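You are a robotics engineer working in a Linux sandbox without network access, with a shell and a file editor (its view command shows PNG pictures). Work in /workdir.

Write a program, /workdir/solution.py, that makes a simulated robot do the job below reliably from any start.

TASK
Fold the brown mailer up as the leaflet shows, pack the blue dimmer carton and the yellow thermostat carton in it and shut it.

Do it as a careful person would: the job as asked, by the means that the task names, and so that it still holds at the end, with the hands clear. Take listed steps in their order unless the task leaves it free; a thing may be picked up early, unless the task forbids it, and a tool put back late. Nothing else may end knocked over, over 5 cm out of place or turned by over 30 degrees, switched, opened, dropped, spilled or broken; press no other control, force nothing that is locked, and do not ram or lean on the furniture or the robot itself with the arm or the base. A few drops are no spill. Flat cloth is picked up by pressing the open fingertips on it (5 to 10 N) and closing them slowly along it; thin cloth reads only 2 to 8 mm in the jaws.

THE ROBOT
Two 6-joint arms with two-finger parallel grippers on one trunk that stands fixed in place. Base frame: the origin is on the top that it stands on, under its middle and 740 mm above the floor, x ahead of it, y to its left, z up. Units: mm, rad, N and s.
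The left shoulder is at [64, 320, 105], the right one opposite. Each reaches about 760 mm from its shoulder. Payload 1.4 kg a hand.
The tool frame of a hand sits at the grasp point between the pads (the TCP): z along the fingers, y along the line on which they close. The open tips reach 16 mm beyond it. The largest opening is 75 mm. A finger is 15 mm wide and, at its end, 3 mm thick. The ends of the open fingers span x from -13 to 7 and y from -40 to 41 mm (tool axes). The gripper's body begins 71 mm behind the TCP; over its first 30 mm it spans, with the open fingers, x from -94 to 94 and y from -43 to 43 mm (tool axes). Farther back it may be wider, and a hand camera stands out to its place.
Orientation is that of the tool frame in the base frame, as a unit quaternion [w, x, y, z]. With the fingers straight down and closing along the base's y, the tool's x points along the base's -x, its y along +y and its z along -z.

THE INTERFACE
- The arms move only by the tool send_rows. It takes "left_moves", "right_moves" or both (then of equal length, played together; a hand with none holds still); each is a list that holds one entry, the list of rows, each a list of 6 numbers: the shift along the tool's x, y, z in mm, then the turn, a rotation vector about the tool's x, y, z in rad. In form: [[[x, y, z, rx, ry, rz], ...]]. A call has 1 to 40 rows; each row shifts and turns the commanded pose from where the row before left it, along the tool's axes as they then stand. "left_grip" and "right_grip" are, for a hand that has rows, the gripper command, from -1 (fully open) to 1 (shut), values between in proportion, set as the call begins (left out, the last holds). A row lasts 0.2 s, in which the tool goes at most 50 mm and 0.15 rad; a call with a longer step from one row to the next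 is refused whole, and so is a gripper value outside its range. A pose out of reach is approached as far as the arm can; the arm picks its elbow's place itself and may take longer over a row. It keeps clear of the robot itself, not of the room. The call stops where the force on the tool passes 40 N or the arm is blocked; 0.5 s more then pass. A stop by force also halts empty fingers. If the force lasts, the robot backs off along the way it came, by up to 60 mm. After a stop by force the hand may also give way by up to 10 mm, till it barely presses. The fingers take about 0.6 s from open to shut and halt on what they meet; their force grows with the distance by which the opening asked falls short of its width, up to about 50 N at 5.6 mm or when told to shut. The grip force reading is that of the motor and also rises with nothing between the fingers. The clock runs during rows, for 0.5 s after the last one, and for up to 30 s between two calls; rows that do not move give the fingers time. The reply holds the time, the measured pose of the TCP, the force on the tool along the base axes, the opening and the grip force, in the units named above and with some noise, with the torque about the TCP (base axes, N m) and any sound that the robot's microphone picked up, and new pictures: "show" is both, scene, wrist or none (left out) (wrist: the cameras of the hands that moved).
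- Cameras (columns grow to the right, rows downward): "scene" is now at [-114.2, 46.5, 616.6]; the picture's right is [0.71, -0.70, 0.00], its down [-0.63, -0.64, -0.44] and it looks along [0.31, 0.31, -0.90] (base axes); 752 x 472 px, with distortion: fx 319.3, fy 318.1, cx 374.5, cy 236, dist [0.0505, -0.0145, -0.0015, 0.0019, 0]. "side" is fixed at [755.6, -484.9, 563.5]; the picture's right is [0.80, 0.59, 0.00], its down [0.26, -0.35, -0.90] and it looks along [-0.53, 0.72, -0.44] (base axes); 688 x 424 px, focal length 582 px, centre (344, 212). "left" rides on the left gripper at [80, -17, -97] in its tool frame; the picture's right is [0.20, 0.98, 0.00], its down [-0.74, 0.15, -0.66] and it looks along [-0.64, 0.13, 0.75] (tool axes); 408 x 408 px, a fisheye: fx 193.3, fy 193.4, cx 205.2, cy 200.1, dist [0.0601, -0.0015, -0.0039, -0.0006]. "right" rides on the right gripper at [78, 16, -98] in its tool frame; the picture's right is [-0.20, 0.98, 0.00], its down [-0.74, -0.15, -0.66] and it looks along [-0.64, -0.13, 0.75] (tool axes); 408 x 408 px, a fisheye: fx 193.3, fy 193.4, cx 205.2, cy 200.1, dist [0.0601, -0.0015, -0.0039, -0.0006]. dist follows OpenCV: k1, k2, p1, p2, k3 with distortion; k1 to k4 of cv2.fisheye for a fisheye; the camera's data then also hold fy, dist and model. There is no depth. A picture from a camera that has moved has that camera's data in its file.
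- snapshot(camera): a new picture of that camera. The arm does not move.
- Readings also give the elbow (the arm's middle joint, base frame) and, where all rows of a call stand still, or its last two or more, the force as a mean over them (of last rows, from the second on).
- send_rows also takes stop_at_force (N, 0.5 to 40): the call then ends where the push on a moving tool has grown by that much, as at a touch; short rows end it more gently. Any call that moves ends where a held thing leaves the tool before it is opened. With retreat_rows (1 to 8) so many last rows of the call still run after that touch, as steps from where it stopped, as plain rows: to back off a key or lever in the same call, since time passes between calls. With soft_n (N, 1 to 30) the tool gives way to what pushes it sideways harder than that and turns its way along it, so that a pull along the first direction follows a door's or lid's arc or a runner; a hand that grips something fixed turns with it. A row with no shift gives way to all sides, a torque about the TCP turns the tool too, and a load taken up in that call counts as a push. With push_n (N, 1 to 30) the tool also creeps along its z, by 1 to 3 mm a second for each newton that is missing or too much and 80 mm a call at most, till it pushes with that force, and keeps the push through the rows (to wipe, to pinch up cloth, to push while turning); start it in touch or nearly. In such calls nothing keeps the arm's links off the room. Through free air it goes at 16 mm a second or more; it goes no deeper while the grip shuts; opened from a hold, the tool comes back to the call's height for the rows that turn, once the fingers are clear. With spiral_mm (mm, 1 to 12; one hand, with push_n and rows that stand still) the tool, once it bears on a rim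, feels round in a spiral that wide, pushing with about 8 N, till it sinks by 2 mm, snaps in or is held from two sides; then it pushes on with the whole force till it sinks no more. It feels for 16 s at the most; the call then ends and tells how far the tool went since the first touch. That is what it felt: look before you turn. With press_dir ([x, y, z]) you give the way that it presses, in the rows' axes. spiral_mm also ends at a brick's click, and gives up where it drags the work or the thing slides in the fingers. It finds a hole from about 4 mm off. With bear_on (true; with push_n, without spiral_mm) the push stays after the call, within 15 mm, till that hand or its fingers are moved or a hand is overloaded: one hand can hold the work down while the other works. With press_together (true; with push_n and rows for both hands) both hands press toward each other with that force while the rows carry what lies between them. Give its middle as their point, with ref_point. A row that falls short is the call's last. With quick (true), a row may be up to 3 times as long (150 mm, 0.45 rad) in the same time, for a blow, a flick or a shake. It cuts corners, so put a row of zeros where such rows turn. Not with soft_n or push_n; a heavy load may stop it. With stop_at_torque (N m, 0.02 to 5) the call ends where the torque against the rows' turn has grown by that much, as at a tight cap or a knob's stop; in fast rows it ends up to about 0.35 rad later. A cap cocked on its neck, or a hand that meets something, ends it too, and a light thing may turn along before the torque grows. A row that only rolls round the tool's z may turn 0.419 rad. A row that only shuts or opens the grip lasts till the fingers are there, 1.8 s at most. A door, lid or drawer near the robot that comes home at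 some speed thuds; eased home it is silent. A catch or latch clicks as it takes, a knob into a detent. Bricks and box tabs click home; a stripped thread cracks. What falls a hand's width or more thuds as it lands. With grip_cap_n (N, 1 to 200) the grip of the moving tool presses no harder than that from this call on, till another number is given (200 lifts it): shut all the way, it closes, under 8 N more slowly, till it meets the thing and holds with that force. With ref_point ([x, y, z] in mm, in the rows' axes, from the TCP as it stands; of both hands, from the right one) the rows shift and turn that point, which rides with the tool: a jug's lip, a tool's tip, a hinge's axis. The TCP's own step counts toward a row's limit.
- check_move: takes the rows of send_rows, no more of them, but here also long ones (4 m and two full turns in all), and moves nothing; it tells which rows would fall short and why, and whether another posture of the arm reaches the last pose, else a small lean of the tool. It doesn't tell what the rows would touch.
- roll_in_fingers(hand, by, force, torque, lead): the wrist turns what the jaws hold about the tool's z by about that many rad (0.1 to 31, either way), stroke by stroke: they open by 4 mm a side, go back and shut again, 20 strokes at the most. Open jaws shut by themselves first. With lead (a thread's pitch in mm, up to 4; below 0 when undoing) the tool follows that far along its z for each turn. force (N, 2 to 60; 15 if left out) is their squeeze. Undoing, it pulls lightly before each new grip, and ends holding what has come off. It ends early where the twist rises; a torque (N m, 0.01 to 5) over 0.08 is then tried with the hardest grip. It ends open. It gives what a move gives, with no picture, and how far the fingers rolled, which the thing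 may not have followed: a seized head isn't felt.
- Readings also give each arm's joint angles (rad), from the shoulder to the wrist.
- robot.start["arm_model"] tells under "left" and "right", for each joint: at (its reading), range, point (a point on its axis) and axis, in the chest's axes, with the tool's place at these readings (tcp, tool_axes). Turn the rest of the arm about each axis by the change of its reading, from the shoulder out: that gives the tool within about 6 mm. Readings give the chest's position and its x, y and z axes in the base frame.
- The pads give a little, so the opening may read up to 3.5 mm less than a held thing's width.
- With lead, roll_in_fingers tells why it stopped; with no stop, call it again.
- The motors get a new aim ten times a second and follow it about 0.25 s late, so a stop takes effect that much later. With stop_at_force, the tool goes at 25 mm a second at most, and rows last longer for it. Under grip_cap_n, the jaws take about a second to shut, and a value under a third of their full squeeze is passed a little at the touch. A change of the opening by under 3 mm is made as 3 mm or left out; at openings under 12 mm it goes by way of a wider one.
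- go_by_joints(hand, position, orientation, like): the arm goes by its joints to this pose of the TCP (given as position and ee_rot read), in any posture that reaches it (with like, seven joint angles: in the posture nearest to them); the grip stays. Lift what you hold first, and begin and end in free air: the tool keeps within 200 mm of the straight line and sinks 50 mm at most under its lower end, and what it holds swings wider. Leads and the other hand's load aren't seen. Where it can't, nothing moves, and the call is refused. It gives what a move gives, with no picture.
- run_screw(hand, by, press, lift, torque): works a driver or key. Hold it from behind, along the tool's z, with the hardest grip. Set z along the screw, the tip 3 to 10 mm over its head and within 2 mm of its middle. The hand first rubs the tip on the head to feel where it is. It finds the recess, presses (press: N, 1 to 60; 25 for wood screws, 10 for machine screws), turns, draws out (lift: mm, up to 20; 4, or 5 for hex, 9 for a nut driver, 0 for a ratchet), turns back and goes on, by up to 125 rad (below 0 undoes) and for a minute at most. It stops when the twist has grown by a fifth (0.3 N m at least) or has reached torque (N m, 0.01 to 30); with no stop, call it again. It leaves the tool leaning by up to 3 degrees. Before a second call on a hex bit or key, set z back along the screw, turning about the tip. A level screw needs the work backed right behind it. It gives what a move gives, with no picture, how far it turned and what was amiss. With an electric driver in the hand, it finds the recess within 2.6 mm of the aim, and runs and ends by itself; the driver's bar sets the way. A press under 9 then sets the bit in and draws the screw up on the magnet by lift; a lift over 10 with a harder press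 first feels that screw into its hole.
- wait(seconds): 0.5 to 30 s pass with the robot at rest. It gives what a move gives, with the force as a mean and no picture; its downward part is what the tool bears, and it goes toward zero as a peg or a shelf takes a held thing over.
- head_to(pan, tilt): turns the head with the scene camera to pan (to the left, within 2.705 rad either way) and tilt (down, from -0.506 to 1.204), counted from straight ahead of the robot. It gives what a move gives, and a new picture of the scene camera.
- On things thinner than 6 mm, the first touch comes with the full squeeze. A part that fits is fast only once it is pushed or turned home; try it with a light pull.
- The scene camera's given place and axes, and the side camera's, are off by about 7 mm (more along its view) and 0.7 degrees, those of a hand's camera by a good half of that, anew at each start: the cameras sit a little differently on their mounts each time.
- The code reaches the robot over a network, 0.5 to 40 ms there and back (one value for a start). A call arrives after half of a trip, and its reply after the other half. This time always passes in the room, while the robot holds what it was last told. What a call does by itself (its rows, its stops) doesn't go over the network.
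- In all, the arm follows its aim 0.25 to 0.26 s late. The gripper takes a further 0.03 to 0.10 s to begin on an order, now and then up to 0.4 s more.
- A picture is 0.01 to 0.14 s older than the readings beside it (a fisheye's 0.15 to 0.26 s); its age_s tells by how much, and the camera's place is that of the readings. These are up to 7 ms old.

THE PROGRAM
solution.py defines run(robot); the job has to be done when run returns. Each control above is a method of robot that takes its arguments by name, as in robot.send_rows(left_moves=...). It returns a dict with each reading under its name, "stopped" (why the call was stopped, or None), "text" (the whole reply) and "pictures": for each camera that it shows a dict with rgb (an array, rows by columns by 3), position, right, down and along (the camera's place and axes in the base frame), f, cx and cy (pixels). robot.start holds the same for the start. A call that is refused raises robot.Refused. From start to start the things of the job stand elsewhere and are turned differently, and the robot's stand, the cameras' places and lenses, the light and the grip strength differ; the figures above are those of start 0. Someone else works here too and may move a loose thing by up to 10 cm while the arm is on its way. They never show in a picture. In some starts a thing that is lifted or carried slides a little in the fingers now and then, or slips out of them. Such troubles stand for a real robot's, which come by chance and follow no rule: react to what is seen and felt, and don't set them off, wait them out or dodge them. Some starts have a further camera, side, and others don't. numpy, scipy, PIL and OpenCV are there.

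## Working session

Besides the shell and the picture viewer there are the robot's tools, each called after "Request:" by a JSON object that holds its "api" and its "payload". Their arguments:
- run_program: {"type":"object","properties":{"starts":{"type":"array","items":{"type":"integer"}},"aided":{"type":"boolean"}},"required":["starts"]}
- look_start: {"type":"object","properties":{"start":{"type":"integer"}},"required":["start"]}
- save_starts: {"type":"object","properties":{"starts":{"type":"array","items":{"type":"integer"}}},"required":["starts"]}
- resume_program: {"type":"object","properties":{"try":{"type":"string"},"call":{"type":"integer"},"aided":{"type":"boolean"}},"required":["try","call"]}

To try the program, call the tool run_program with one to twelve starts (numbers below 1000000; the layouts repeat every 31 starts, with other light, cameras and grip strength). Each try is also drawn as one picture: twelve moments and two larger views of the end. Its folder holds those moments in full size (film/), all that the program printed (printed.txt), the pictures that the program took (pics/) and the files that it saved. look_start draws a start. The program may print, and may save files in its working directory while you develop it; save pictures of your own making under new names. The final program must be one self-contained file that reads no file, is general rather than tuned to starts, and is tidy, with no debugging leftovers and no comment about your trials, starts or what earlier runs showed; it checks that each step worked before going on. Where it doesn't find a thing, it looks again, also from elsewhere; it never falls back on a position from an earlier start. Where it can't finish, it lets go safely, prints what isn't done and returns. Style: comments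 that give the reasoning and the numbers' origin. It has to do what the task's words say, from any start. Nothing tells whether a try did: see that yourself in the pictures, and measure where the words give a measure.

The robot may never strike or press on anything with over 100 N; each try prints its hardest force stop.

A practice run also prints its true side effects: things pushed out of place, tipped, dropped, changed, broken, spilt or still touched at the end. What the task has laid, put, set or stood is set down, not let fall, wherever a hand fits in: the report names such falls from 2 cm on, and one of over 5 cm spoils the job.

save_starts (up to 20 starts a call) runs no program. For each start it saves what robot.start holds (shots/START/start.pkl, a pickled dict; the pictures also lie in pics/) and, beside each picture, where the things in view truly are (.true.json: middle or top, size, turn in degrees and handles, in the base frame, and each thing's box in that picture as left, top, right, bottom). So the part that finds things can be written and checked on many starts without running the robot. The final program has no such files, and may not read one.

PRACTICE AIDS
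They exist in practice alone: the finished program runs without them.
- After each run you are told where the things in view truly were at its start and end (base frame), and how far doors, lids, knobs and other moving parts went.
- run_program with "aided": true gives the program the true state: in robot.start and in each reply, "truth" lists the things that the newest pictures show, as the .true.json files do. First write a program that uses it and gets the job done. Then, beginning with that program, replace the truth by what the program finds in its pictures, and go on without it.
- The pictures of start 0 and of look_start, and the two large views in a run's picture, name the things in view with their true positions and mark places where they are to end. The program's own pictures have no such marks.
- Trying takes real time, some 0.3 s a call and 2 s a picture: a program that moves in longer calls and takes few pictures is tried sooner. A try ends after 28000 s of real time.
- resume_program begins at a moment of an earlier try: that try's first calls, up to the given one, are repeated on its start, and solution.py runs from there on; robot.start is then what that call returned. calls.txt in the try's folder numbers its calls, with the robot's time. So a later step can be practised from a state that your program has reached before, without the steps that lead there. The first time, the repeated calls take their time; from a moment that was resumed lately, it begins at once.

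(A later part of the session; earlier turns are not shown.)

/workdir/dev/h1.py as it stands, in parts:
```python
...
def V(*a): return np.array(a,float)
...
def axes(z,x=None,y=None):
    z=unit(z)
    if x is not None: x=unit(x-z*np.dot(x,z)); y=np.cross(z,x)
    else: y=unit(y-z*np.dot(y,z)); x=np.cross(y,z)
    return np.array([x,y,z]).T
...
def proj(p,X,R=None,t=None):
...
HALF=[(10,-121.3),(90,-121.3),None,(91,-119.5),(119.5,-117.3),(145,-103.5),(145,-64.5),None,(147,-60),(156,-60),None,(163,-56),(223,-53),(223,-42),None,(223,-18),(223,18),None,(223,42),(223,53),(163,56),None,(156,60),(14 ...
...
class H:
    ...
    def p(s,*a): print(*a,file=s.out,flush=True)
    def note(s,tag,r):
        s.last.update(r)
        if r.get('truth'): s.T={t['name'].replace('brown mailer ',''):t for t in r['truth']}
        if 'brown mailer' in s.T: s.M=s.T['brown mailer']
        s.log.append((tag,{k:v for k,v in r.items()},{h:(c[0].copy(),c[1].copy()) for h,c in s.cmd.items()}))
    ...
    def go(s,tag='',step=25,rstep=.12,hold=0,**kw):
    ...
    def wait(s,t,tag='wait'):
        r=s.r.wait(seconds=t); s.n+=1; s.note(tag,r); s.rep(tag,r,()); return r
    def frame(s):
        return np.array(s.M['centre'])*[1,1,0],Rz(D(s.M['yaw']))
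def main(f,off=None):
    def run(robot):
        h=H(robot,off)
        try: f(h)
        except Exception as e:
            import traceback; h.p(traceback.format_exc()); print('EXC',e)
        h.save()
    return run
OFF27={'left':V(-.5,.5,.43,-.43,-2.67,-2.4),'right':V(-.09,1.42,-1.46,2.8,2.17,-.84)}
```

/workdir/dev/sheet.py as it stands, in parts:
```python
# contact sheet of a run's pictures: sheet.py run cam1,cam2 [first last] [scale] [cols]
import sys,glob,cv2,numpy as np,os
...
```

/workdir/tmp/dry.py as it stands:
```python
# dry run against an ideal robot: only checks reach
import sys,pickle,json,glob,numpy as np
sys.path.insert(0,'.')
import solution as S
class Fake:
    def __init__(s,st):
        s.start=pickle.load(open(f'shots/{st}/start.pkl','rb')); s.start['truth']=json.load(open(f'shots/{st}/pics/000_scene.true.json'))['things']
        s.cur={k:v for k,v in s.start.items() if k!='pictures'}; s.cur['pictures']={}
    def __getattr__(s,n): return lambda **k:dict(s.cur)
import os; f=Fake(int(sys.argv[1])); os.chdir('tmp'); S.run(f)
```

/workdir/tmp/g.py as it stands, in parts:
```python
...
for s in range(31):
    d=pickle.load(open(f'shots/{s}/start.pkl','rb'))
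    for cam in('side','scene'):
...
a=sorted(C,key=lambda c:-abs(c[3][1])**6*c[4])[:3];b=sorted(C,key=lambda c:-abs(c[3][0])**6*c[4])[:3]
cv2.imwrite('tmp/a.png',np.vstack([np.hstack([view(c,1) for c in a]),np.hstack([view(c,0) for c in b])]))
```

Request:
{"api": "run_program", "payload": {"starts": [27], "aided": true}}

```text
start 27: the program ran to its end; ended at 69 s after 35 calls; force stops 0; side effects: spares box front is still touched; picture: runs/009_start27/film.png
truly, at the start (base frame, mm): brown mailer middle [246.0, -106.0, 2.0], turned 86.0 degrees; blue dimmer carton middle [287.0, 223.0, 19.0], turned 109.0 degrees; brown mailer inside top [242.0, -106.0, 3.0], turned 86.0 degrees; yellow thermostat carton middle [202.0, 194.0, 17.0], turned 109.0 degrees; brown mailer left front ear middle [327.0, -229.0, 2.0], turned to -0.0 degrees (shut 90.0, open 0.0); brown mailer left inner wall middle [233.0, -300.0, 2.0], turned to 0.0 degrees (shut 90.0, open 0.0); brown mailer left wall top middle [235.0, -266.0, 2.0], turned to 0.0 degrees (shut 90.0, open 0.0); order board middle [247.0, 209.0, 4.0], turned 109.0 degrees; brown mailer left outer wall middle [238.0, -231.0, 2.0], turned to -0.0 degrees (shut 90.0, open 0.0); brown mailer front wall middle [336.0, -113.0, 2.0], turned to 0.0 degrees (shut 90.0, open 0.0); brown mailer right inner wall middle [260.0, 87.0, 2.0], turned to 0.0 degrees (shut 90.0, open 0.0); brown mailer left back ear middle [149.0, -216.0, 2.0], turned to 0.0 degrees (shut 90.0, open 0.0); brown mailer right wall top middle [257.0, 53.0, 2.0], turned to 0.0 degrees (shut 90.0, open 0.0); brown mailer right front ear middle [343.0, 3.0, 2.0], turned to -0.0 degrees (shut 90.0, open 0.0); brown mailer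 right outer wall middle [255.0, 18.0, 2.0], turned to -0.0 degrees (shut 90.0, open 0.0); brown mailer back wall middle [156.0, -100.0, 2.0], turned to -0.0 degrees (shut 90.0, open 0.0)
truly, at the end (base frame, mm): brown mailer middle [247.0, -106.0, 2.0], turned 86.0 degrees; blue dimmer carton middle [287.0, 223.0, 19.0], turned 109.0 degrees; brown mailer inside top [243.0, -106.0, 3.0], turned 86.0 degrees; yellow thermostat carton middle [202.0, 194.0, 17.0], turned 109.0 degrees; brown mailer left front ear middle [328.0, -228.0, 2.0], turned to 0.1 degrees (shut 90.0, open 0.0); brown mailer right front ear middle [344.0, 3.0, 6.0], turned to 9.6 degrees (shut 90.0, open 0.0); brown mailer front wall middle [337.0, -113.0, 2.0], turned to 0.0 degrees (shut 90.0, open 0.0); brown mailer left outer wall middle [238.0, -231.0, 2.0], turned to 0.0 degrees (shut 90.0, open 0.0); brown mailer right wall top middle [258.0, 53.0, 2.0], turned to -0.0 degrees (shut 90.0, open 0.0); brown mailer right outer wall middle [255.0, 18.0, 2.0], turned to -0.0 degrees (shut 90.0, open 0.0); brown mailer left wall top middle [236.0, -266.0, 2.0], turned to -0.0 degrees (shut 90.0, open 0.0); brown mailer right inner wall middle [260.0, 87.0, 2.0], turned to -0.0 degrees (shut 90.0, open 0.0); brown mailer left inner wall middle [233.0, -300.0, 2.0], turned to -0.0 degrees (shut 90.0, open 0.0); brown mailer left back ear middle [150.0, -216.0, 2.0], turned to 0.0 degrees (shut 90.0, open 0.0); brown mailer right back ear middle [166.0, 16.0, 2.0], turned to -0.0 degrees (shut 90.0, open 0.0); brown mailer back wall middle [156.0, -100.0, 2.0], turned to -0.0 degrees (shut 90.0, open 0.0)
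truly, parts that move: brown mailer left front ear turns from 90 (shut) to 0 (open) degrees: -0 at the start, -0 to 0.1 on the way, 0.1 at the end; brown mailer left inner wall turns from 90 (shut) to 0 (open) degrees: 0 at the start, 0 to 0 on the way, -0 at the end; brown mailer left wall top turns from 90 (shut) to 0 (open) degrees: 0 at the start, 0 to 0 on the way, -0 at the end; brown mailer left outer wall turns from 90 (shut) to 0 (open) degrees: -0 at the start, -0 to -0 on the way, 0 at the end; brown mailer front wall turns from 90 (shut) to 0 (open) degrees: 0 at the start, 0 to 0 on the way, 0 at the end; brown mailer right inner wall turns from 90 (shut) to 0 (open) degrees: 0 at the start, 0 to 0 on the way, -0 at the end; brown mailer left back ear turns from 90 (shut) to 0 (open) degrees: 0 at the start, 0 to 0 on the way, 0 at the end; brown mailer right wall top turns from 90 (shut) to 0 (open) degrees: 0 at the start, 0 to 0 on the way, -0 at the end
```

```bash
cd /workdir; cat $(ls -d runs/*|tail -1)/out.txt | grep -v over
```

```text
2 press: r [-75.8 -85.9   5.5] e[-0.8 -0.9 21.5] F[-1.9  1.2 18.9] w0.0 | M[246.0, -106.0, 2.0] 86.0 t0 
== o 0 15
4 in: l [ 98.4 -86.7   0.5] e[ 8.4 -1.7  6.5] F[3.  1.6 1.5] w75.0 | M[246.0, -106.0, 2.0] 86.0 t0 
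5 up: l [ 90.2 -87.6  16.7] e[ 3.2 -2.6 -1.3] F[ 4.8  5.1 -2.2] w75.0 | M[246.0, -106.0, 2.0] 86.0 t0 
6 away: l [124.6 -86.2  33.8] e[ 2.6 -1.2 -6.2] F[-1.4 -1.6 -1.8] w75.0 | M[246.0, -106.0, 2.0] 86.0 t0 
== o 10 15
8 in: l [104.6 -84.4   1.5] e[14.   0.6  0.9] F[4.4 2.6 0.7] w75.0 | M[246.0, -106.0, 2.0] 86.0 t0 
9 up: l [101.8 -84.6  20.3] e[14.2  0.4 -4.3] F[ 5.2  3.4 -2.5] w75.0 | M[246.0, -106.0, 2.0] 86.0 t0 rfe=20
10 away: l [124.5 -84.7  40.1] e[ 1.9  0.3 -6.5] F[-0.1  0.2 -2.6] w75.0 | M[246.0, -106.0, 2.0] 86.0 t0 rfe=4
== o 20 15
12 in: l [105.4 -84.9   8.6] e[13.1  0.1  1.6] F[5.4 3.1 2.4] w75.0 | M[246.0, -106.0, 2.0] 86.0 t0 rfe=4
13 up: l [102.6 -85.3  24.7] e[13.3 -0.3 -6.3] F[ 3.4  1.7 -2.5] w75.0 | M[246.0, -106.0, 2.0] 86.0 t0 rfe=20
14 away: l [125.8 -83.8  46.5] e[ 1.5  1.2 -6.5] F[-0.4  0.  -2.8] w75.0 | M[246.0, -106.0, 2.0] 86.0 t0 rfe=6
== o 20 25
16 in: l [104.1 -86.    7.6] e[21.8 -1.   0.6] F[6.7 2.  2.4] w75.0 | M[246.0, -106.0, 2.0] 86.0 t0 rfe=5
17 up: l [100.9 -86.1  23.6] e[21.6 -1.1 -7.4] F[ 5.3  1.7 -2.2] w75.0 | M[246.0, -106.0, 2.0] 86.0 t0 rfe=22
18 away: l [126.4 -83.7  46.9] e[ 2.1  1.3 -6.1] F[-0.1  0.4 -2.9] w75.0 | M[246.0, -106.0, 2.0] 86.0 t0 rfe=7
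== o 35 15
20 in: l [107.5 -85.3  18.7] e[10.7 -1.3  2.9] F[5.1 2.4 2.7] w75.0 | M[247.0, -106.0, 2.0] 86.0 t0 rfe=7
21 up: l [104.4 -85.   30.4] e[10.5 -0.  -9.4] F[ 3.6  0.9 -2.4] w75.0 | M[247.0, -106.0, 2.0] 86.0 t0 rfe=20
22 away: l [129.8 -83.6  55. ] e[ 0.9  1.4 -6.8] F[ 0.1  1.1 -2.9] w75.0 | M[247.0, -106.0, 2.0] 86.0 t0 rfe=7
== y 0 15
24 in: l [145.8 -83.5  -4. ] e[14.8  1.5  2. ] F[5.6 1.8 0.9] w0.0 | M[247.0, -106.0, 2.0] 86.0 t0 rfe=7
25 up: l [140.8 -83.7  15. ] e[12.8  1.3 -3. ] F[ 4.   1.9 -2. ] w0.0 | M[247.0, -106.0, 2.0] 86.0 t0 rfe=26
26 away: l [165.1 -84.8  33.6] e[ 2.1  0.2 -6.4] F[ 0.2  0.2 -2.3] w0.0 | M[247.0, -106.0, 2.0] 86.0 t0 rfe=9
== y 30 15
28 in: l [141.2 -84.5  -3.4] e[10.6  0.5  4.1] F[7.  3.4 3.2] w0.0 | M[247.0, -106.0, 2.0] 86.0 t0 rfe=9
29 up: l [139.8 -84.8   7. ] e[12.2  0.2 -9.5] F[ 4.3 -0.2 -2.8] w0.0 | M[247.0, -106.0, 2.0] 86.0 t0 rfe=19
30 away: l [164.  -83.2  32.1] e[ 1.4  1.8 -6.4] F[-0.6  0.6 -2.5] w0.0 | M[247.0, -106.0, 2.0] 86.0 t0 rfe=9
== o 50 15
32 in: l [108.9 -85.8  27.1] e[ 5.3 -0.8  4. ] F[3.7 1.7 2.2] w74.5 | M[247.0, -106.0, 2.0] 86.0 t0 rfe=11
33 up: l [103.5 -83.2  39.3] e[ 2.9  1.8 -7.8] F[ 0.   0.1 -3.8] w74.5 | M[247.0, -106.0, 2.0] 86.0 t0 rfe=25
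34 away: l [136.1 -83.3  63.7] e[ 0.6  1.7 -5.4] F[ 0.   0.1 -2.9] w74.5 | M[247.0, -106.0, 2.0] 86.0 t0 rfe=10
```

```bash
cd /workdir; cat > dev/e2.py <<'E'
def ex2(h):
    def W(*p):
        c,Rm=h.frame(); return c+Rm@V(*p)
    c,Rm=h.frame()
    h.note('head',h.r.head_to(pan=-0.1,tilt=1.1))
    Rr=Rm@axes([.4,0,-1],x=V(-1,0,0))
    h.go('over',right=(W(-75,-85,14),Rr),right_grip=1)
    h.go('press',right=(W(-75,-85,-16),Rr),hold=3,step=4)
    th=D(15)
    Rl=Rm@axes([-np.sin(th),0,-np.cos(th)],y=V(1,0,0)); o=V(0,38,0)
    F=lambda *p:(W(*p)-Rl@o,Rl)
    h.go('over',left=[F(160,-85,40),F(157,-85,6)],left_grip=-1)
    h.go('in',left=[F(155,-85,-7),F(125,-85,-6)],step=5,hold=1)
    h.go('up',left=[F(122,-85,20),F(120,-85,36)],step=8,hold=2,show='wrist')
    h.go('under',left=[F(135,-85,20),F(130,-85,8)],step=8,hold=2)
    arc=lambda a:F(86+36*np.cos(D(a))+3*np.sin(D(a)),-85,2+36*np.sin(D(a)))
    for a,w in((60,0),(90,0),(90,10),(90,0),(115,0),(135,0),(160,0)):
        h.go('fold%d'%a,left=[arc(b) for b in range(20,a+1,10)]+[arc(a)],hold=2,show='wrist' if a>130 else None)
        if w: h.wait(w)
        h.go('back',left=[arc(b) for b in range(a,9,-10)],hold=2)
    h.wait(5);h.wait(20)
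    h.go('away',left=[F(170,-85,30),F(170,-85,60)])
    h.go('up',right=(W(-75,-85,40),Rr))
    h.go('over',right=(W(-40,0,14),Rr))
    h.go('press',right=(W(-40,0,-16),Rr),hold=3,step=4)
    h.go('over',left=[F(238,0,50),F(236,0,6)],show='both')
    h.go('in',left=[F(233,0,-7),F(203,0,-6)],step=5,hold=1)
    h.go('up',left=[F(200,0,20),F(198,0,36)],step=8,hold=2,show='both')
    h.go('up',left=[F(190,0,50)],step=8,hold=2)
    h.go('up',left=[F(175,0,60)],step=8,hold=2)
    h.go('up',left=[F(150,0,60)],step=8,hold=2,show='both')
    h.go('back',left=[F(230,0,30)],step=8,hold=2)
run=main(ex2,OFF27)
E
cat dev/h1.py dev/e2.py > solution.py;python3 tmp/dry.py 27; grep reach tmp/out.txt | cut -c1-200
```

```text
(no output)
```

Request:
{"api": "run_program", "payload": {"starts": [27], "aided": true}}

```text
start 27: the program ran to its end; ended at 117 s after 35 calls; force stops 0; side effects: spares box is still touched; picture: runs/010_start27/film.png
truly, at the start (base frame, mm): brown mailer middle [246.0, -106.0, 2.0], turned 86.0 degrees; blue dimmer carton middle [287.0, 223.0, 19.0], turned 109.0 degrees; brown mailer inside top [242.0, -106.0, 3.0], turned 86.0 degrees; yellow thermostat carton middle [202.0, 194.0, 17.0], turned 109.0 degrees; brown mailer left front ear middle [327.0, -229.0, 2.0], turned to -0.0 degrees (shut 90.0, open 0.0); brown mailer left inner wall middle [233.0, -300.0, 2.0], turned to 0.0 degrees (shut 90.0, open 0.0); brown mailer left wall top middle [235.0, -266.0, 2.0], turned to 0.0 degrees (shut 90.0, open 0.0); order board middle [247.0, 209.0, 4.0], turned 109.0 degrees; brown mailer left outer wall middle [238.0, -231.0, 2.0], turned to -0.0 degrees (shut 90.0, open 0.0); brown mailer front wall middle [336.0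, -113.0, 2.0], turned to 0.0 degrees (shut 90.0, open 0.0); brown mailer right inner wall middle [260.0, 87.0, 2.0], turned to 0.0 degrees (shut 90.0, open 0.0); brown mailer left back ear middle [149.0, -216.0, 2.0], turned to 0.0 degrees (shut 90.0, open 0.0); brown mailer right wall top middle [257.0, 53.0, 2.0], turned to 0.0 degrees (shut 90.0, open 0.0); brown mailer right front ear middle [343.0, 3.0, 2.0], turned to -0.0 degrees (shut 90.0, open 0.0); brown mailer right outer wall middle [255.0, 18.0, 2.0], turned to -0.0 degrees (shut 90.0, open 0.0); brown mailer back wall middle [156.0, -100.0, 2.0], turned to -0.0 degrees (shut 90.0, open 0.0)
truly, at the end (base frame, mm): brown mailer middle [247.0, -106.0, 2.0], turned 86.0 degrees; blue dimmer carton middle [287.0, 223.0, 19.0], turned 109.0 degrees; brown mailer inside top [243.0, -106.0, 3.0], turned 86.0 degrees; yellow thermostat carton middle [202.0, 194.0, 17.0], turned 109.0 degrees; brown mailer right inner wall middle [260.0, 81.0, 23.0], turned to 3.3 degrees (shut 90.0, open 0.0); brown mailer right wall top middle [258.0, 53.0, 3.0], turned to 31.9 degrees (shut 90.0, open 0.0); brown mailer left outer wall middle [238.0, -231.0, 2.0], turned to 0.0 degrees (shut 90.0, open 0.0); brown mailer right outer wall middle [255.0, 19.0, 2.0], turned to -0.0 degrees (shut 90.0, open 0.0); brown mailer front wall middle [337.0, -112.0, 2.0], turned to 0.0 degrees (shut 90.0, open 0.0); brown mailer back wall middle [156.0, -100.0, 2.0], turned to 0.0 degrees (shut 90.0, open 0.0); brown mailer left front ear middle [328.0, -228.0, 2.0], turned to 0.1 degrees (shut 90.0, open 0.0); brown mailer left wall top middle [236.0, -266.0, 2.0], turned to -0.0 degrees (shut 90.0, open 0.0); brown mailer left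 back ear middle [150.0, -216.0, 2.0], turned to 0.0 degrees (shut 90.0, open 0.0); order board middle [247.0, 209.0, 4.0], turned 109.0 degrees; brown mailer right front ear middle [344.0, 4.0, 3.0], turned to 3.9 degrees (shut 90.0, open 0.0); brown mailer right back ear middle [166.0, 16.0, 2.0], turned to 0.0 degrees (shut 90.0, open 0.0)
truly, parts that move: brown mailer left front ear turns from 90 (shut) to 0 (open) degrees: -0 at the start, -0 to 0.1 on the way, 0.1 at the end; brown mailer left inner wall turns from 90 (shut) to 0 (open) degrees: 0 at the start, 0 to 0 on the way, -0 at the end; brown mailer left wall top turns from 90 (shut) to 0 (open) degrees: 0 at the start, 0 to 0 on the way, -0 at the end; brown mailer left outer wall turns from 90 (shut) to 0 (open) degrees: -0 at the start, -0 to -0 on the way, 0 at the end; brown mailer front wall turns from 90 (shut) to 0 (open) degrees: 0 at the start, 0 to 0 on the way, 0 at the end; brown mailer right inner wall turns from 90 (shut) to 0 (open) degrees: 0 at the start, 0 to 15.2 on the way, 3.3 at the end; brown mailer left back ear turns from 90 (shut) to 0 (open) degrees: 0 at the start, 0 to 0 on the way, 0 at the end; brown mailer right wall top turns from 90 (shut) to 0 (open) degrees: 0 at the start, 0 to 66.7 on the way, 31.9 at the end
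```

```bash
cd /workdir; cat $(ls -d runs/*|tail -1)/out.txt | grep -v over;CROP=200,80,560,350 python3 dev/sheet.py L scene,left 2 100
```

```text
2 press: r [-76.1 -86.3   5.4] e[-1.1 -1.3 21.4] F[-2.   0.6 19.2] w0.0 | M[246.0, -106.0, 2.0] 86.0 t0 
4 in: l [104.8 -84.8   4.8] e[16.5  0.2  1. ] F[5.1 1.7 1.4] w75.0 | M[246.0, -106.0, 2.0] 86.0 t0 
5 up: l [ 87.6 -86.8  39.9] e[ 4.3 -1.8 -5.9] F[ 1.3  1.4 -1.9] w75.0 | M[246.0, -106.0, 2.0] 86.0 t0 rfe=4
6 under: l [ 94.3 -86.5  21. ] e[ 1.1 -1.5  3.1] F[-0.4 -1.9  2.1] w75.0 | M[246.0, -106.0, 2.0] 86.0 t0 rfe=4
7 fold60: l [ 71.2 -85.5  43.8] e[ 1.3 -0.5  0.8] F[ 2.5  2.9 -1.5] w75.0 | M[246.0, -106.0, 2.0] 86.0 t0 rfe=4
8 back: l [ 85.6 -83.7  14.7] e[ 0.3  1.3 -3.4] F[-2.2 -2.5  1.3] w75.0 | M[246.0, -106.0, 2.0] 86.0 t0 rfe=4
9 fold90: l [ 53.  -85.6  48.9] e[ 0.7 -0.6  1.1] F[ 4.2  5.  -1.5] w75.0 | M[246.0, -106.0, 2.0] 86.0 t0 rfe=4
10 back: l [ 85.4 -83.9  15.2] e[ 0.1  1.1 -2.8] F[-3.7 -4.3  1.2] w75.0 | M[246.0, -106.0, 2.0] 86.0 t0 rfe=4
11 fold90: l [ 52.7 -85.2  48.9] e[ 0.4 -0.2  1.1] F[ 5.3  5.9 -1.7] w75.0 | M[246.0, -106.0, 2.0] 86.0 t0 rfe=4
12 wait: | M[246.0, -106.0, 2.0] 86.0 t0 rfe=4
13 back: l [ 85.9 -84.3  15.1] e[ 0.6  0.7 -3. ] F[-2.5 -2.4  1.3] w75.0 | M[246.0, -106.0, 2.0] 86.0 t0 rfe=4
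14 fold90: l [ 52.5 -85.3  48.9] e[ 0.2 -0.3  1.1] F[ 4.4  5.5 -1.8] w75.0 | M[246.0, -106.0, 2.0] 86.0 t0 rfe=4
15 back: l [ 85.3 -83.2  15.5] e[ 0.1  0.8 -2.6] F[-3.2 -3.7  1.3] w75.0 | M[247.0, -106.0, 2.0] 86.0 t0 rfe=4
16 fold115: l [ 36.3 -84.3  45.5] e[-0.5  0.7  1.1] F[ 4.9  4.9 -1.5] w75.0 | M[247.0, -106.0, 2.0] 86.0 t0 rfe=4
17 back: l [ 85.6 -84.4  17.5] e[ 0.8  0.6 -3.6] F[-2.4 -2.8  0.9] w75.0 | M[247.0, -106.0, 2.0] 86.0 t0 rfe=4
18 fold135: l [ 26.3 -84.8  38.8] e[0.3 0.2 1.6] F[ 4.8  4.9 -1.4] w75.0 | M[247.0, -106.0, 2.0] 86.0 t0 rfe=4
19 back: l [ 85.6 -84.1  16.8] e[ 0.8  0.9 -4.4] F[-3.1 -3.6  1.6] w75.0 | M[247.0, -106.0, 2.0] 86.0 t0 rfe=4
20 fold160: l [ 25.1 -82.9  35.7] e[ 8.6  2.1 11.6] F[8.  4.8 2.5] w74.8 | M[247.0, -106.0, 2.0] 86.0 t0 rfe=4
21 back: l [ 86.6 -84.3  15.3] e[ 1.3  0.7 -2.8] F[-3.3 -4.3  1.1] w75.0 | M[247.0, -106.0, 2.0] 86.0 t0 rfe=4
22 wait: | M[247.0, -106.0, 2.0] 86.0 t0 rfe=4
23 wait: | M[247.0, -106.0, 2.0] 86.0 t0 rfe=4
24 away: l [133.7 -85.2  63.8] e[ 0.4 -0.2 -6. ] F[ 0.8  1.5 -2.1] w75.0 | M[247.0, -106.0, 2.0] 86.0 t0 rfe=4
25 up: r [-76.5 -84.6  37. ] e[-1.5  0.4 -3. ] F[-0.6  2.  -3.3] w0.0 | M[247.0, -106.0, 2.0] 86.0 t0 rfe=4
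27 press: r [-40.3   0.9   7.1] e[-0.3  0.9 23.1] F[-4.1  3.3 25.3] w0.0 | M[247.0, -106.0, 2.0] 86.0 t0 rfe=4
29 in: l [184.7   1.3   4.3] e[18.4  1.3  0.5] F[8.5 6.2 3.6] w75.0 | M[247.0, -106.0, 2.0] 86.0 t0 rfe=4
30 up: l [179.9   0.3  36.9] e[18.6  0.3 -9. ] F[ 4.7 -0.4 -1.8] w75.0 | M[247.0, -106.0, 2.0] 86.0 t0 rfe=4 riw=7 row=7 rwt=7
31 up: l [173.2   0.4  51.7] e[19.9  0.4 -8.1] F[ 5.6  0.1 -0.8] w75.0 | M[247.0, -106.0, 2.0] 86.0 t0 rfe=4 riw=12 row=9 rwt=13
32 up: l [158.    0.2  66.3] e[19.7  0.2 -3.6] F[ 6.8  3.  -0.5] w75.0 | M[247.0, -106.0, 2.0] 86.0 t0 rfe=4 riw=15 row=7 rwt=32
33 up: l [129.    0.4  72.6] e[15.7  0.4  2.8] F[6.1 3.1 2.8] w75.0 | M[247.0, -106.0, 2.0] 86.0 t0 rfe=4 riw=15 rwt=67
34 back: l [194.2   0.2  37.6] e[ 0.9  0.2 -2.3] F[-2.3 -3.5  0.6] w75.0 | M[247.0, -106.0, 2.0] 86.0 t0 rfe=4 riw=3 rwt=32
9
```

View /workdir/tmp/s.png

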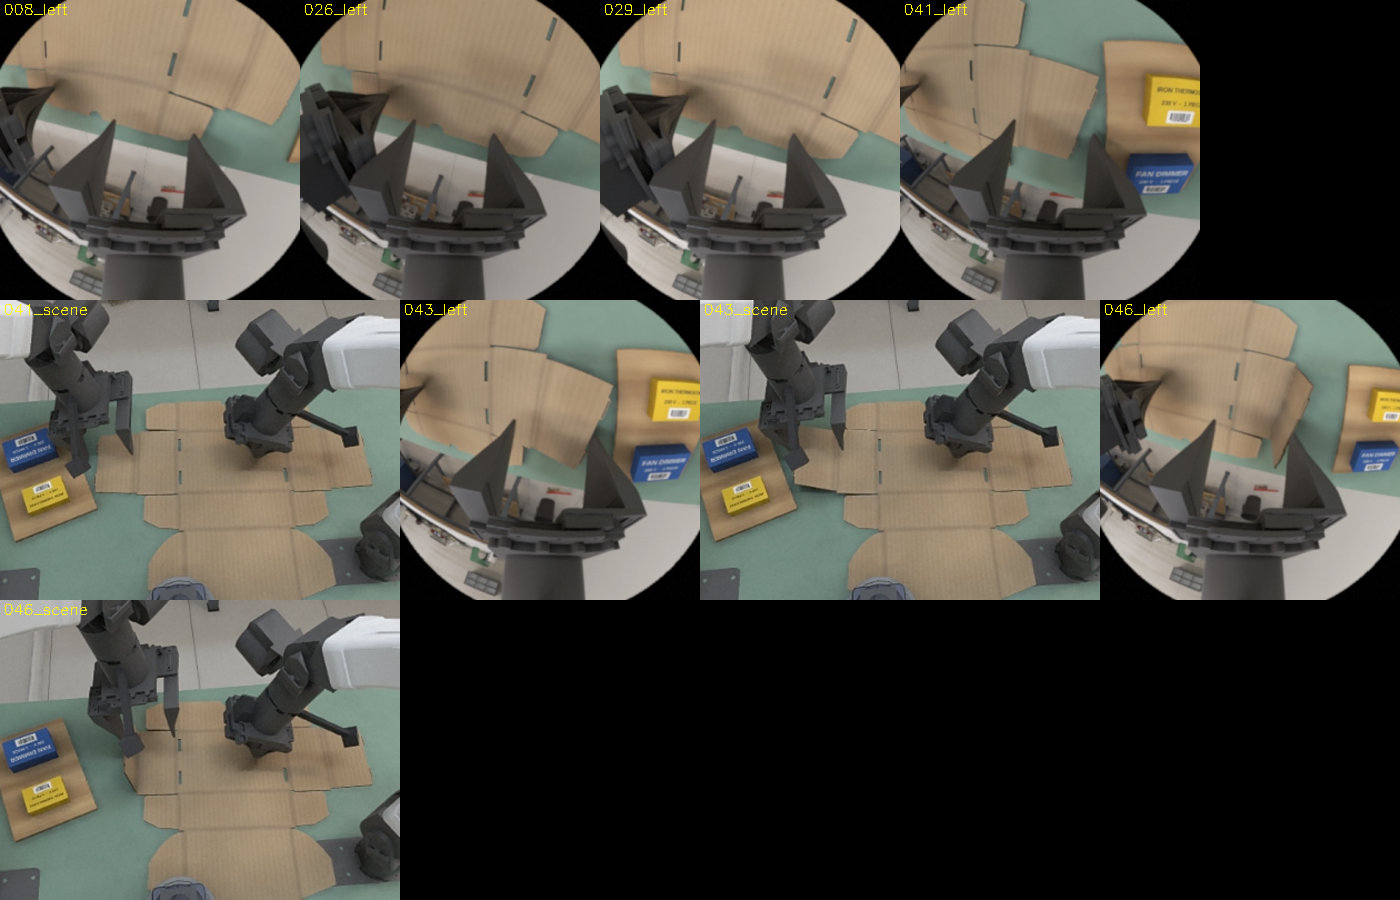

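```bash
cd /workdir; cat > dev/e2.py <<'E'
def ex2(h):
    def W(*p):
        c,Rm=h.frame(); return c+Rm@V(*p)
    c,Rm=h.frame()
    h.note('head',h.r.head_to(pan=-0.1,tilt=1.1))
    Rr=Rm@axes([.4,0,-1],x=V(-1,0,0))
    h.go('over',right=(W(-85,-85,14),Rr),right_grip=1)
    h.go('press',right=(W(-85,-85,-16),Rr),hold=3,step=4)
    th=D(15)
    Rl=Rm@axes([-np.sin(th),0,-np.cos(th)],y=V(1,0,0)); o=V(0,38,0)
    F=lambda *p:(W(*p)-Rl@o,Rl)
    h.go('over',left=[F(160,-85,40),F(157,-85,6)],left_grip=-1)
    for k in range(2):
        h.go('in',left=[F(155,-85,-7),F(125,-85,-6)],step=5,hold=1)
        h.go('up',left=[F(122,-85,16),F(116,-85,24)],step=8,hold=2)
        h.go('out',left=[F(155,-85,10)],step=8,hold=2)
    o=V(0,0,0); th=D(35); Rl=Rm@axes([-np.sin(th),0,-np.cos(th)],y=V(1,0,0))
    h.go('under',left=[F(165,-85,10),F(165,-85,-3)],left_grip=1,step=8,hold=2,show='both')
    h.go('under',left=[F(125,-85,-3)],step=8,hold=2)
    arc=lambda a:F(86+34*np.cos(D(a))+6*np.sin(D(a)),-85,2+34*np.sin(D(a))-6*np.cos(D(a)))
    for a,w in((60,0),(90,0),(90,10),(90,0),(115,0),(135,0),(160,0),(185,0)):
        h.go('fold%d'%a,left=[arc(b) for b in range(20,a+1,10)]+[arc(a)],hold=2,show='wrist' if a>130 else None)
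        if w: h.wait(w)
        h.go('back',left=[arc(b) for b in range(a,9,-10)],hold=2)
    h.wait(5);h.wait(20)
run=main(ex2,OFF27)
E
cat dev/h1.py dev/e2.py > solution.py;python3 tmp/dry.py 27; grep reach tmp/out.txt | cut -c1-200
```

```text
(no output)
```

Request:
{"api": "run_program", "payload": {"starts": [27], "aided": true}}

```text
start 27: the program ran to its end; ended at 117 s after 31 calls; force stops 0; side effects: spares box front is still touched; picture: runs/011_start27/film.png
truly, at the start (base frame, mm): brown mailer middle [246.0, -106.0, 2.0], turned 86.0 degrees; blue dimmer carton middle [287.0, 223.0, 19.0], turned 109.0 degrees; brown mailer inside top [242.0, -106.0, 3.0], turned 86.0 degrees; yellow thermostat carton middle [202.0, 194.0, 17.0], turned 109.0 degrees; brown mailer left front ear middle [327.0, -229.0, 2.0], turned to -0.0 degrees (shut 90.0, open 0.0); brown mailer left inner wall middle [233.0, -300.0, 2.0], turned to 0.0 degrees (shut 90.0, open 0.0); brown mailer left wall top middle [235.0, -266.0, 2.0], turned to 0.0 degrees (shut 90.0, open 0.0); order board middle [247.0, 209.0, 4.0], turned 109.0 degrees; brown mailer left outer wall middle [238.0, -231.0, 2.0], turned to -0.0 degrees (shut 90.0, open 0.0); brown mailer front wall middle [336.0, -113.0, 2.0], turned to 0.0 degrees (shut 90.0, open 0.0); brown mailer right inner wall middle [260.0, 87.0, 2.0], turned to 0.0 degrees (shut 90.0, open 0.0); brown mailer left back ear middle [149.0, -216.0, 2.0], turned to 0.0 degrees (shut 90.0, open 0.0); brown mailer right wall top middle [257.0, 53.0, 2.0], turned to 0.0 degrees (shut 90.0, open 0.0); brown mailer right front ear middle [343.0, 3.0, 2.0], turned to -0.0 degrees (shut 90.0, open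 0.0); brown mailer right outer wall middle [255.0, 18.0, 2.0], turned to -0.0 degrees (shut 90.0, open 0.0); brown mailer back wall middle [156.0, -100.0, 2.0], turned to -0.0 degrees (shut 90.0, open 0.0)
truly, at the end (base frame, mm): brown mailer middle [245.0, -120.0, 2.0], turned 82.0 degrees; blue dimmer carton middle [287.0, 223.0, 19.0], turned 109.0 degrees; brown mailer inside top [241.0, -120.0, 3.0], turned 82.0 degrees; yellow thermostat carton middle [202.0, 194.0, 17.0], turned 109.0 degrees; brown mailer right front ear middle [350.0, -17.0, 5.0], turned to 8.6 degrees (shut 90.0, open 0.0); brown mailer left front ear middle [318.0, -247.0, 2.0], turned to 0.3 degrees (shut 90.0, open 0.0); brown mailer front wall middle [335.0, -132.0, 2.0], turned to 0.0 degrees (shut 90.0, open 0.0); brown mailer right outer wall middle [262.0, 4.0, 2.0], turned to 0.0 degrees (shut 90.0, open 0.0); brown mailer right wall top middle [267.0, 38.0, 2.0], turned to -0.0 degrees (shut 90.0, open 0.0); brown mailer left outer wall middle [228.0, -244.0, 2.0], turned to 0.0 degrees (shut 90.0, open 0.0); brown mailer right inner wall middle [272.0, 72.0, 2.0], turned to -0.0 degrees (shut 90.0, open 0.0); brown mailer left wall top middle [224.0, -278.0, 2.0], turned to 0.0 degrees (shut 90.0, open 0.0); brown mailer left inner wall middle [219.0, -312.0, 2.0], turned to -0.0 degrees (shut 90.0, open 0.0); brown mailer right back ear middle [173.0, 7.0, 2.0], turned to -0.0 degrees (shut 90.0, open 0.0); brown mailer left back ear middle [141.0, -223.0, 2.0], turned to 0.2 degrees (shut 90.0, open 0.0); brown mailer back wall middle [156.0, -108.0, 2.0], turned to -0.0 degrees (shut 90.0, open 0.0)
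truly, parts that move: brown mailer left front ear turns from 90 (shut) to 0 (open) degrees: -0 at the start, -0 to 0.3 on the way, 0.3 at the end; brown mailer left inner wall turns from 90 (shut) to 0 (open) degrees: 0 at the start, 0 to 0 on the way, -0 at the end; brown mailer left wall top turns from 90 (shut) to 0 (open) degrees: 0 at the start, 0 to 0 on the way, 0 at the end; brown mailer left outer wall turns from 90 (shut) to 0 (open) degrees: -0 at the start, -0 to 0.3 on the way, 0 at the end; brown mailer front wall turns from 90 (shut) to 0 (open) degrees: 0 at the start, 0 to 0 on the way, 0 at the end; brown mailer right inner wall turns from 90 (shut) to 0 (open) degrees: 0 at the start, 0 to 0 on the way, -0 at the end; brown mailer left back ear turns from 90 (shut) to 0 (open) degrees: 0 at the start, 0 to 0.2 on the way, 0.2 at the end; brown mailer right wall top turns from 90 (shut) to 0 (open) degrees: 0 at the start, 0 to 0 on the way, -0 at the end
```

```bash
cd /workdir; cat $(ls -d runs/*|tail -1)/out.txt | grep -v over| sed 's/M\[.*t0//'
```

```text
2 press: r [-85.9 -86.    5.5] e[-0.9 -1.  21.5] F[-1.8  0.4 19.3] w0.0 |  
4 in: l [104.8 -84.7   4.6] e[16.5  0.3  0.8] F[4.5 2.6 1.4] w75.0 |  
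5 up: l [ 98.5 -84.6  30.7] e[19.3  0.4 -3.1] F[ 7.5  4.7 -0.4] w75.0 |  rfe=28
6 out: l [119.1 -83.7  17. ] e[ 0.8  1.3 -2.8] F[-3.8 -5.5  0.4] w75.0 |  rfe=11
7 in: l [102.4 -84.4   5.1] e[14.1  0.6  1.3] F[4.4 0.8 2.5] w75.0 |  rfe=10
8 up: l [ 91.1 -84.4  31.6] e[11.8  0.6 -2.2] F[ 6.2  5.3 -1. ] w75.0 |  rfe=41
9 out: l [118.2 -83.7  16.3] e[-0.1  1.3 -3.5] F[-1.8 -1.8 -0.3] w75.0 |  rfe=18
10 under: l [142.  -83.7  13.1] e[-16.8  -1.3  16.1] F[-2.9  0.8  3.5] w2.9 |  rfe=20
under STOP stopped in row 7 (left hand): the held thing left the tool; the commanded pose is now the measured one
11 under: l [145.9 -79.9  -1.1] e[0. 0. 0.] F[10.7  6.1  5.2] w0.0 |  rfe=9
12 fold60: l [131.8 -79.2  24.1] e[-1.5 -0.7 -4.4] F[ 0.7  0.5 -1.7] w0.0 |  rfe=14
13 back: l [116.3 -87.1   5.5] e[-4.3 -2.1  3.6] F[0.4 1.1 1.6] w0.0 |  rfe=10
14 fold90: l [ 90.1 -86.7  37.1] e[-1.9 -1.7  1.1] F[ 1.8  3.5 -0.6] w0.0 |  rfe=10
15 back: l [116.3 -87.6   4.8] e[-4.2 -2.6  2.8] F[-0.5 -0.2  2.5] w0.0 |  rfe=8
16 fold90: l [ 90.2 -86.6  36.9] e[-1.8 -1.6  0.9] F[ 1.4  3.1 -0.7] w0.0 |  rfe=9
17 wait: |  rfe=9
18 back: l [117.1 -88.    5.1] e[-3.4 -3.   3.1] F[-0.4 -0.1  1.7] w0.0 |  rfe=9
19 fold90: l [ 89.7 -86.4  36.5] e[-2.3 -1.4  0.5] F[ 2.   2.7 -1.1] w0.0 |  rfe=8
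20 back: l [116.8 -87.    5.2] e[-3.8 -2.   3.2] F[-0.6 -0.1  2.7] w0.0 |  rfe=8
21 fold115: l [ 74.6 -85.9  36.9] e[-2.4 -0.9  1.5] F[ 2.6  3.9 -1. ] w0.0 |  rfe=8
22 back: l [117.  -87.9   8.8] e[-3.4 -2.9  3.8] F[-0.6  0.   2. ] w0.0 |  rfe=8
23 fold135: l [ 65.3 -84.6  32. ] e[-0.9  0.4  1.8] F[ 3.7  5.2 -0. ] w0.0 |  rfe=8
24 back: l [117.1 -87.5   7.7] e[-3.3 -2.5  2.7] F[0.1 1.2 1.8] w0.0 |  rfe=8
25 fold160: l [ 54.7 -86.   21.2] e[-1.4 -1.   1.9] F[1.3 0.7 0.3] w0.0 |  rfe=9
26 back: l [117.2 -87.7   5. ] e[-3.3 -2.7  3. ] F[-0.9 -1.6  1.9] w0.0 |  rfe=8
27 fold185: l [ 48.9 -86.9   9.6] e[-2.7 -1.9  4.6] F[1.6 1.6 1.7] w0.0 |  rfe=8
28 back: l [117.5 -88.5   8.4] e[-2.9 -3.5  3.4] F[-0.2 -0.2  2.3] w0.0 |  rfe=8
29 wait: |  rfe=8
30 wait: |  rfe=9
```

```bash
cd /workdir; python3 - <<'E'
s=open('dev/e2.py').read()
s=s.replace("""    o=V(0,0,0); th=D(35)""","""    h.go('over',left=[F(165,-85,70),F(205,-85,70)])
    o=V(0,0,0); th=D(35)""").replace("""left=[F(165,-85,10),F(165,-85,-3)],left_grip=1,step=8,hold=2,show='both')""","""left=[F(170,-85,60),F(165,-85,10),F(165,-85,-3)],left_grip=1,step=8,hold=2)""")
open('dev/e2.py','w').write(s)
E
cat dev/h1.py dev/e2.py > solution.py;python3 tmp/dry.py 27; grep reach tmp/out.txt | cut -c1-200
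```

```text
(no output)
```

Request:
{"api": "run_program", "payload": {"starts": [27], "aided": true}}

```text
start 27: the program ran to its end; ended at 118 s after 32 calls; force stops 0; side effects: spares box front is still touched; picture: runs/012_start27/film.png
truly, at the start (base frame, mm): brown mailer middle [246.0, -106.0, 2.0], turned 86.0 degrees; blue dimmer carton middle [287.0, 223.0, 19.0], turned 109.0 degrees; brown mailer inside top [242.0, -106.0, 3.0], turned 86.0 degrees; yellow thermostat carton middle [202.0, 194.0, 17.0], turned 109.0 degrees; brown mailer left front ear middle [327.0, -229.0, 2.0], turned to -0.0 degrees (shut 90.0, open 0.0); brown mailer left inner wall middle [233.0, -300.0, 2.0], turned to 0.0 degrees (shut 90.0, open 0.0); brown mailer left wall top middle [235.0, -266.0, 2.0], turned to 0.0 degrees (shut 90.0, open 0.0); order board middle [247.0, 209.0, 4.0], turned 109.0 degrees; brown mailer left outer wall middle [238.0, -231.0, 2.0], turned to -0.0 degrees (shut 90.0, open 0.0); brown mailer front wall middle [336.0, -113.0, 2.0], turned to 0.0 degrees (shut 90.0, open 0.0); brown mailer right inner wall middle [260.0, 87.0, 2.0], turned to 0.0 degrees (shut 90.0, open 0.0); brown mailer left back ear middle [149.0, -216.0, 2.0], turned to 0.0 degrees (shut 90.0, open 0.0); brown mailer right wall top middle [257.0, 53.0, 2.0], turned to 0.0 degrees (shut 90.0, open 0.0); brown mailer right front ear middle [343.0, 3.0, 2.0], turned to -0.0 degrees (shut 90.0, open 0.0); brown mailer right outer wall middle [255.0, 18.0, 2.0], turned to -0.0 degrees (shut 90.0, open 0.0); brown mailer back wall middle [156.0, -100.0, 2.0], turned to -0.0 degrees (shut 90.0, open 0.0)
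truly, at the end (base frame, mm): brown mailer middle [247.0, -106.0, 2.0], turned 86.0 degrees; blue dimmer carton middle [287.0, 223.0, 19.0], turned 109.0 degrees; brown mailer inside top [243.0, -105.0, 3.0], turned 86.0 degrees; yellow thermostat carton middle [202.0, 194.0, 17.0], turned 109.0 degrees; brown mailer left front ear middle [328.0, -228.0, 2.0], turned to 1.3 degrees (shut 90.0, open 0.0); brown mailer right front ear middle [343.0, -22.0, 28.0], turned to 88.8 degrees (shut 90.0, open 0.0); brown mailer right outer wall middle [256.0, 19.0, 2.0], turned to -0.0 degrees (shut 90.0, open 0.0); brown mailer front wall middle [337.0, -112.0, 2.0], turned to 0.0 degrees (shut 90.0, open 0.0); brown mailer right wall top middle [259.0, 54.0, 2.0], turned to -0.0 degrees (shut 90.0, open 0.0); brown mailer left outer wall middle [238.0, -230.0, 2.0], turned to 0.7 degrees (shut 90.0, open 0.0); brown mailer right inner wall middle [261.0, 88.0, 2.0], turned to -0.0 degrees (shut 90.0, open 0.0); brown mailer left wall top middle [236.0, -265.0, 2.0], turned to -0.0 degrees (shut 90.0, open 0.0); brown mailer left inner wall middle [233.0, -299.0, 3.0], turned to -0.0 degrees (shut 90.0, open 0.0); brown mailer right back ear middle [167.0, 17.0, 2.0], turned to -0.0 degrees (shut 90.0, open 0.0); brown mailer left back ear middle [150.0, -215.0, 2.0], turned to 1.3 degrees (shut 90.0, open 0.0); brown mailer back wall middle [157.0, -99.0, 2.0], turned to -0.0 degrees (shut 90.0, open 0.0)
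truly, parts that move: brown mailer left front ear turns from 90 (shut) to 0 (open) degrees: -0 at the start, -0 to 1.7 on the way, 1.3 at the end; brown mailer left inner wall turns from 90 (shut) to 0 (open) degrees: 0 at the start, 0 to 0 on the way, -0 at the end; brown mailer left wall top turns from 90 (shut) to 0 (open) degrees: 0 at the start, 0 to 0 on the way, -0 at the end; brown mailer left outer wall turns from 90 (shut) to 0 (open) degrees: -0 at the start, -0 to 1.7 on the way, 0.7 at the end; brown mailer front wall turns from 90 (shut) to 0 (open) degrees: 0 at the start, 0 to 0 on the way, 0 at the end; brown mailer right inner wall turns from 90 (shut) to 0 (open) degrees: 0 at the start, 0 to 0 on the way, -0 at the end; brown mailer left back ear turns from 90 (shut) to 0 (open) degrees: 0 at the start, 0 to 1.4 on the way, 1.3 at the end; brown mailer right wall top turns from 90 (shut) to 0 (open) degrees: 0 at the start, 0 to 0 on the way, -0 at the end
```

```bash
cd /workdir; cat $(ls -d runs/*|tail -1)/out.txt | grep -v over| sed 's/M\[.*t0//' | tail -n +8
```

```text
11 under: l [165.3 -86.4  -1.3] e[ 0.3 -1.4  1.7] F[ 0.6 -0.3  2.1] w0.0 |  rfe=17
12 under: l [136.3 -82.2  -2.8] e[11.4  1.8  0.2] F[7.8 6.4 2.2] w0.0 |  rfe=16
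13 fold60: l [117.3 -83.3  22.8] e[ 9.1  1.7 -5.6] F[ 3.1  1.8 -0.2] w0.0 |  rfe=52
14 back: l [123.4 -84.3   5. ] e[2.8 0.7 3. ] F[1.9 1.4 3.3] w0.0 |  rfe=38
15 fold90: l [ 97.4 -84.2  30.1] e[ 5.4  0.8 -5.9] F[ 4.2  5.2 -1.8] w0.0 | M[247.0, -106.0, 4.0] 86.0 t2 lfe=2 low=2 rfe=75
16 back: l [121.4 -85.3   4.4] e[ 0.9 -0.3  2.4] F[-0.4  0.   2. ] w0.0 |  rfe=42
17 fold90: l [ 98.1 -83.4  31.4] e[ 6.1  1.6 -4.6] F[ 3.   3.5 -1.8] w0.0 | M[247.0, -106.0, 4.0] 86.0 t2 lfe=2 low=2 rfe=74
18 wait: | M[247.0, -106.0, 4.0] 86.0 t2 lfe=2 low=2 rfe=75
19 back: l [120.7 -85.5   3.8] e[ 0.1 -0.5  1.8] F[-0.4 -0.9  2.4] w0.0 |  rfe=43
20 fold90: l [ 97.1 -83.8  31.1] e[ 5.1  1.2 -4.9] F[ 3.4  4.2 -2. ] w0.0 | M[247.0, -106.0, 4.0] 86.0 t2 lfe=2 low=2 rfe=76
21 back: l [121.3 -85.6   4.8] e[ 0.7 -0.6  2.8] F[ 0.1 -0.1  2.5] w0.0 |  rfe=42
22 fold115: l [ 83.  -84.4  32.7] e[ 5.9  0.6 -2.7] F[3.2 3.  0.2] w0.0 |  rfe=103
23 back: l [120.2 -85.    6.8] e[-0.2 -0.   1.8] F[-0.7 -0.9  1.6] w0.0 |  rfe=52
24 fold135: l [ 70.9 -82.9  30.3] e[4.7 2.1 0.1] F[3.3 2.6 0.7] w0.0 |  rfe=122
25 back: l [120.1 -85.7   7.5] e[-0.3 -0.7  2.5] F[-0.2 -0.5  2. ] w0.0 |  rfe=63
26 fold160: l [ 58.5 -82.1  20.9] e[2.4 2.9 1.6] F[3.4 4.  0.7] w0.0 |  rfe=146
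27 back: l [120.3 -85.6   3.6] e[-0.2 -0.6  1.6] F[-0.3 -0.4  1.6] w0.0 |  rfe=77
28 fold185: l [ 52.2 -83.5  10.2] e[0.6 1.5 5.2] F[ 0.6 -1.   2.6] w0.0 |  rfe=165
29 back: l [119.6 -85.4   8.1] e[-0.8 -0.4  3.1] F[-0.7 -0.5  2.2] w0.0 |  rfe=89
30 wait: |  rfe=89
31 wait: |  rfe=89
```

```bash
cd /workdir
cat > tmp/top.py <<'E'
import sys;sys.path.insert(0,'dev')
from h1 import *
ims=[]
for s in range(31):
    d=pickle.load(open(f'shots/{s}/start.pkl','rb'));p=d['pictures']['scene']
    xs=np.arange(600,-250,-4.);ys=np.arange(750,-550,-4.);Y,X=np.meshgrid(ys,xs)
    uv=proj(p,np.stack([X,Y,0*X],-1)).astype(np.float32)
    im=cv2.remap(cv2.GaussianBlur(p['rgb'],(0,0),.8),uv[...,0],uv[...,1],cv2.INTER_LINEAR)[:,:,::-1].copy()
    for x,y in((0,0),(60,300),(60,-300),(250,0)): cv2.circle(im,(int((750-y)/4),int((600-x)/4)),2,(0,0,255),-1)
    cv2.putText(im,str(s),(3,15),0,.6,(0,255,255),2);ims.append(im)
ims+=[ims[0]*0]*4
cv2.imwrite('tmp/a.png',np.vstack([np.hstack(ims[r*5:r*5+5]) for r in range(7)]))
E
python3 tmp/top.py
```

```text
(no output)
```

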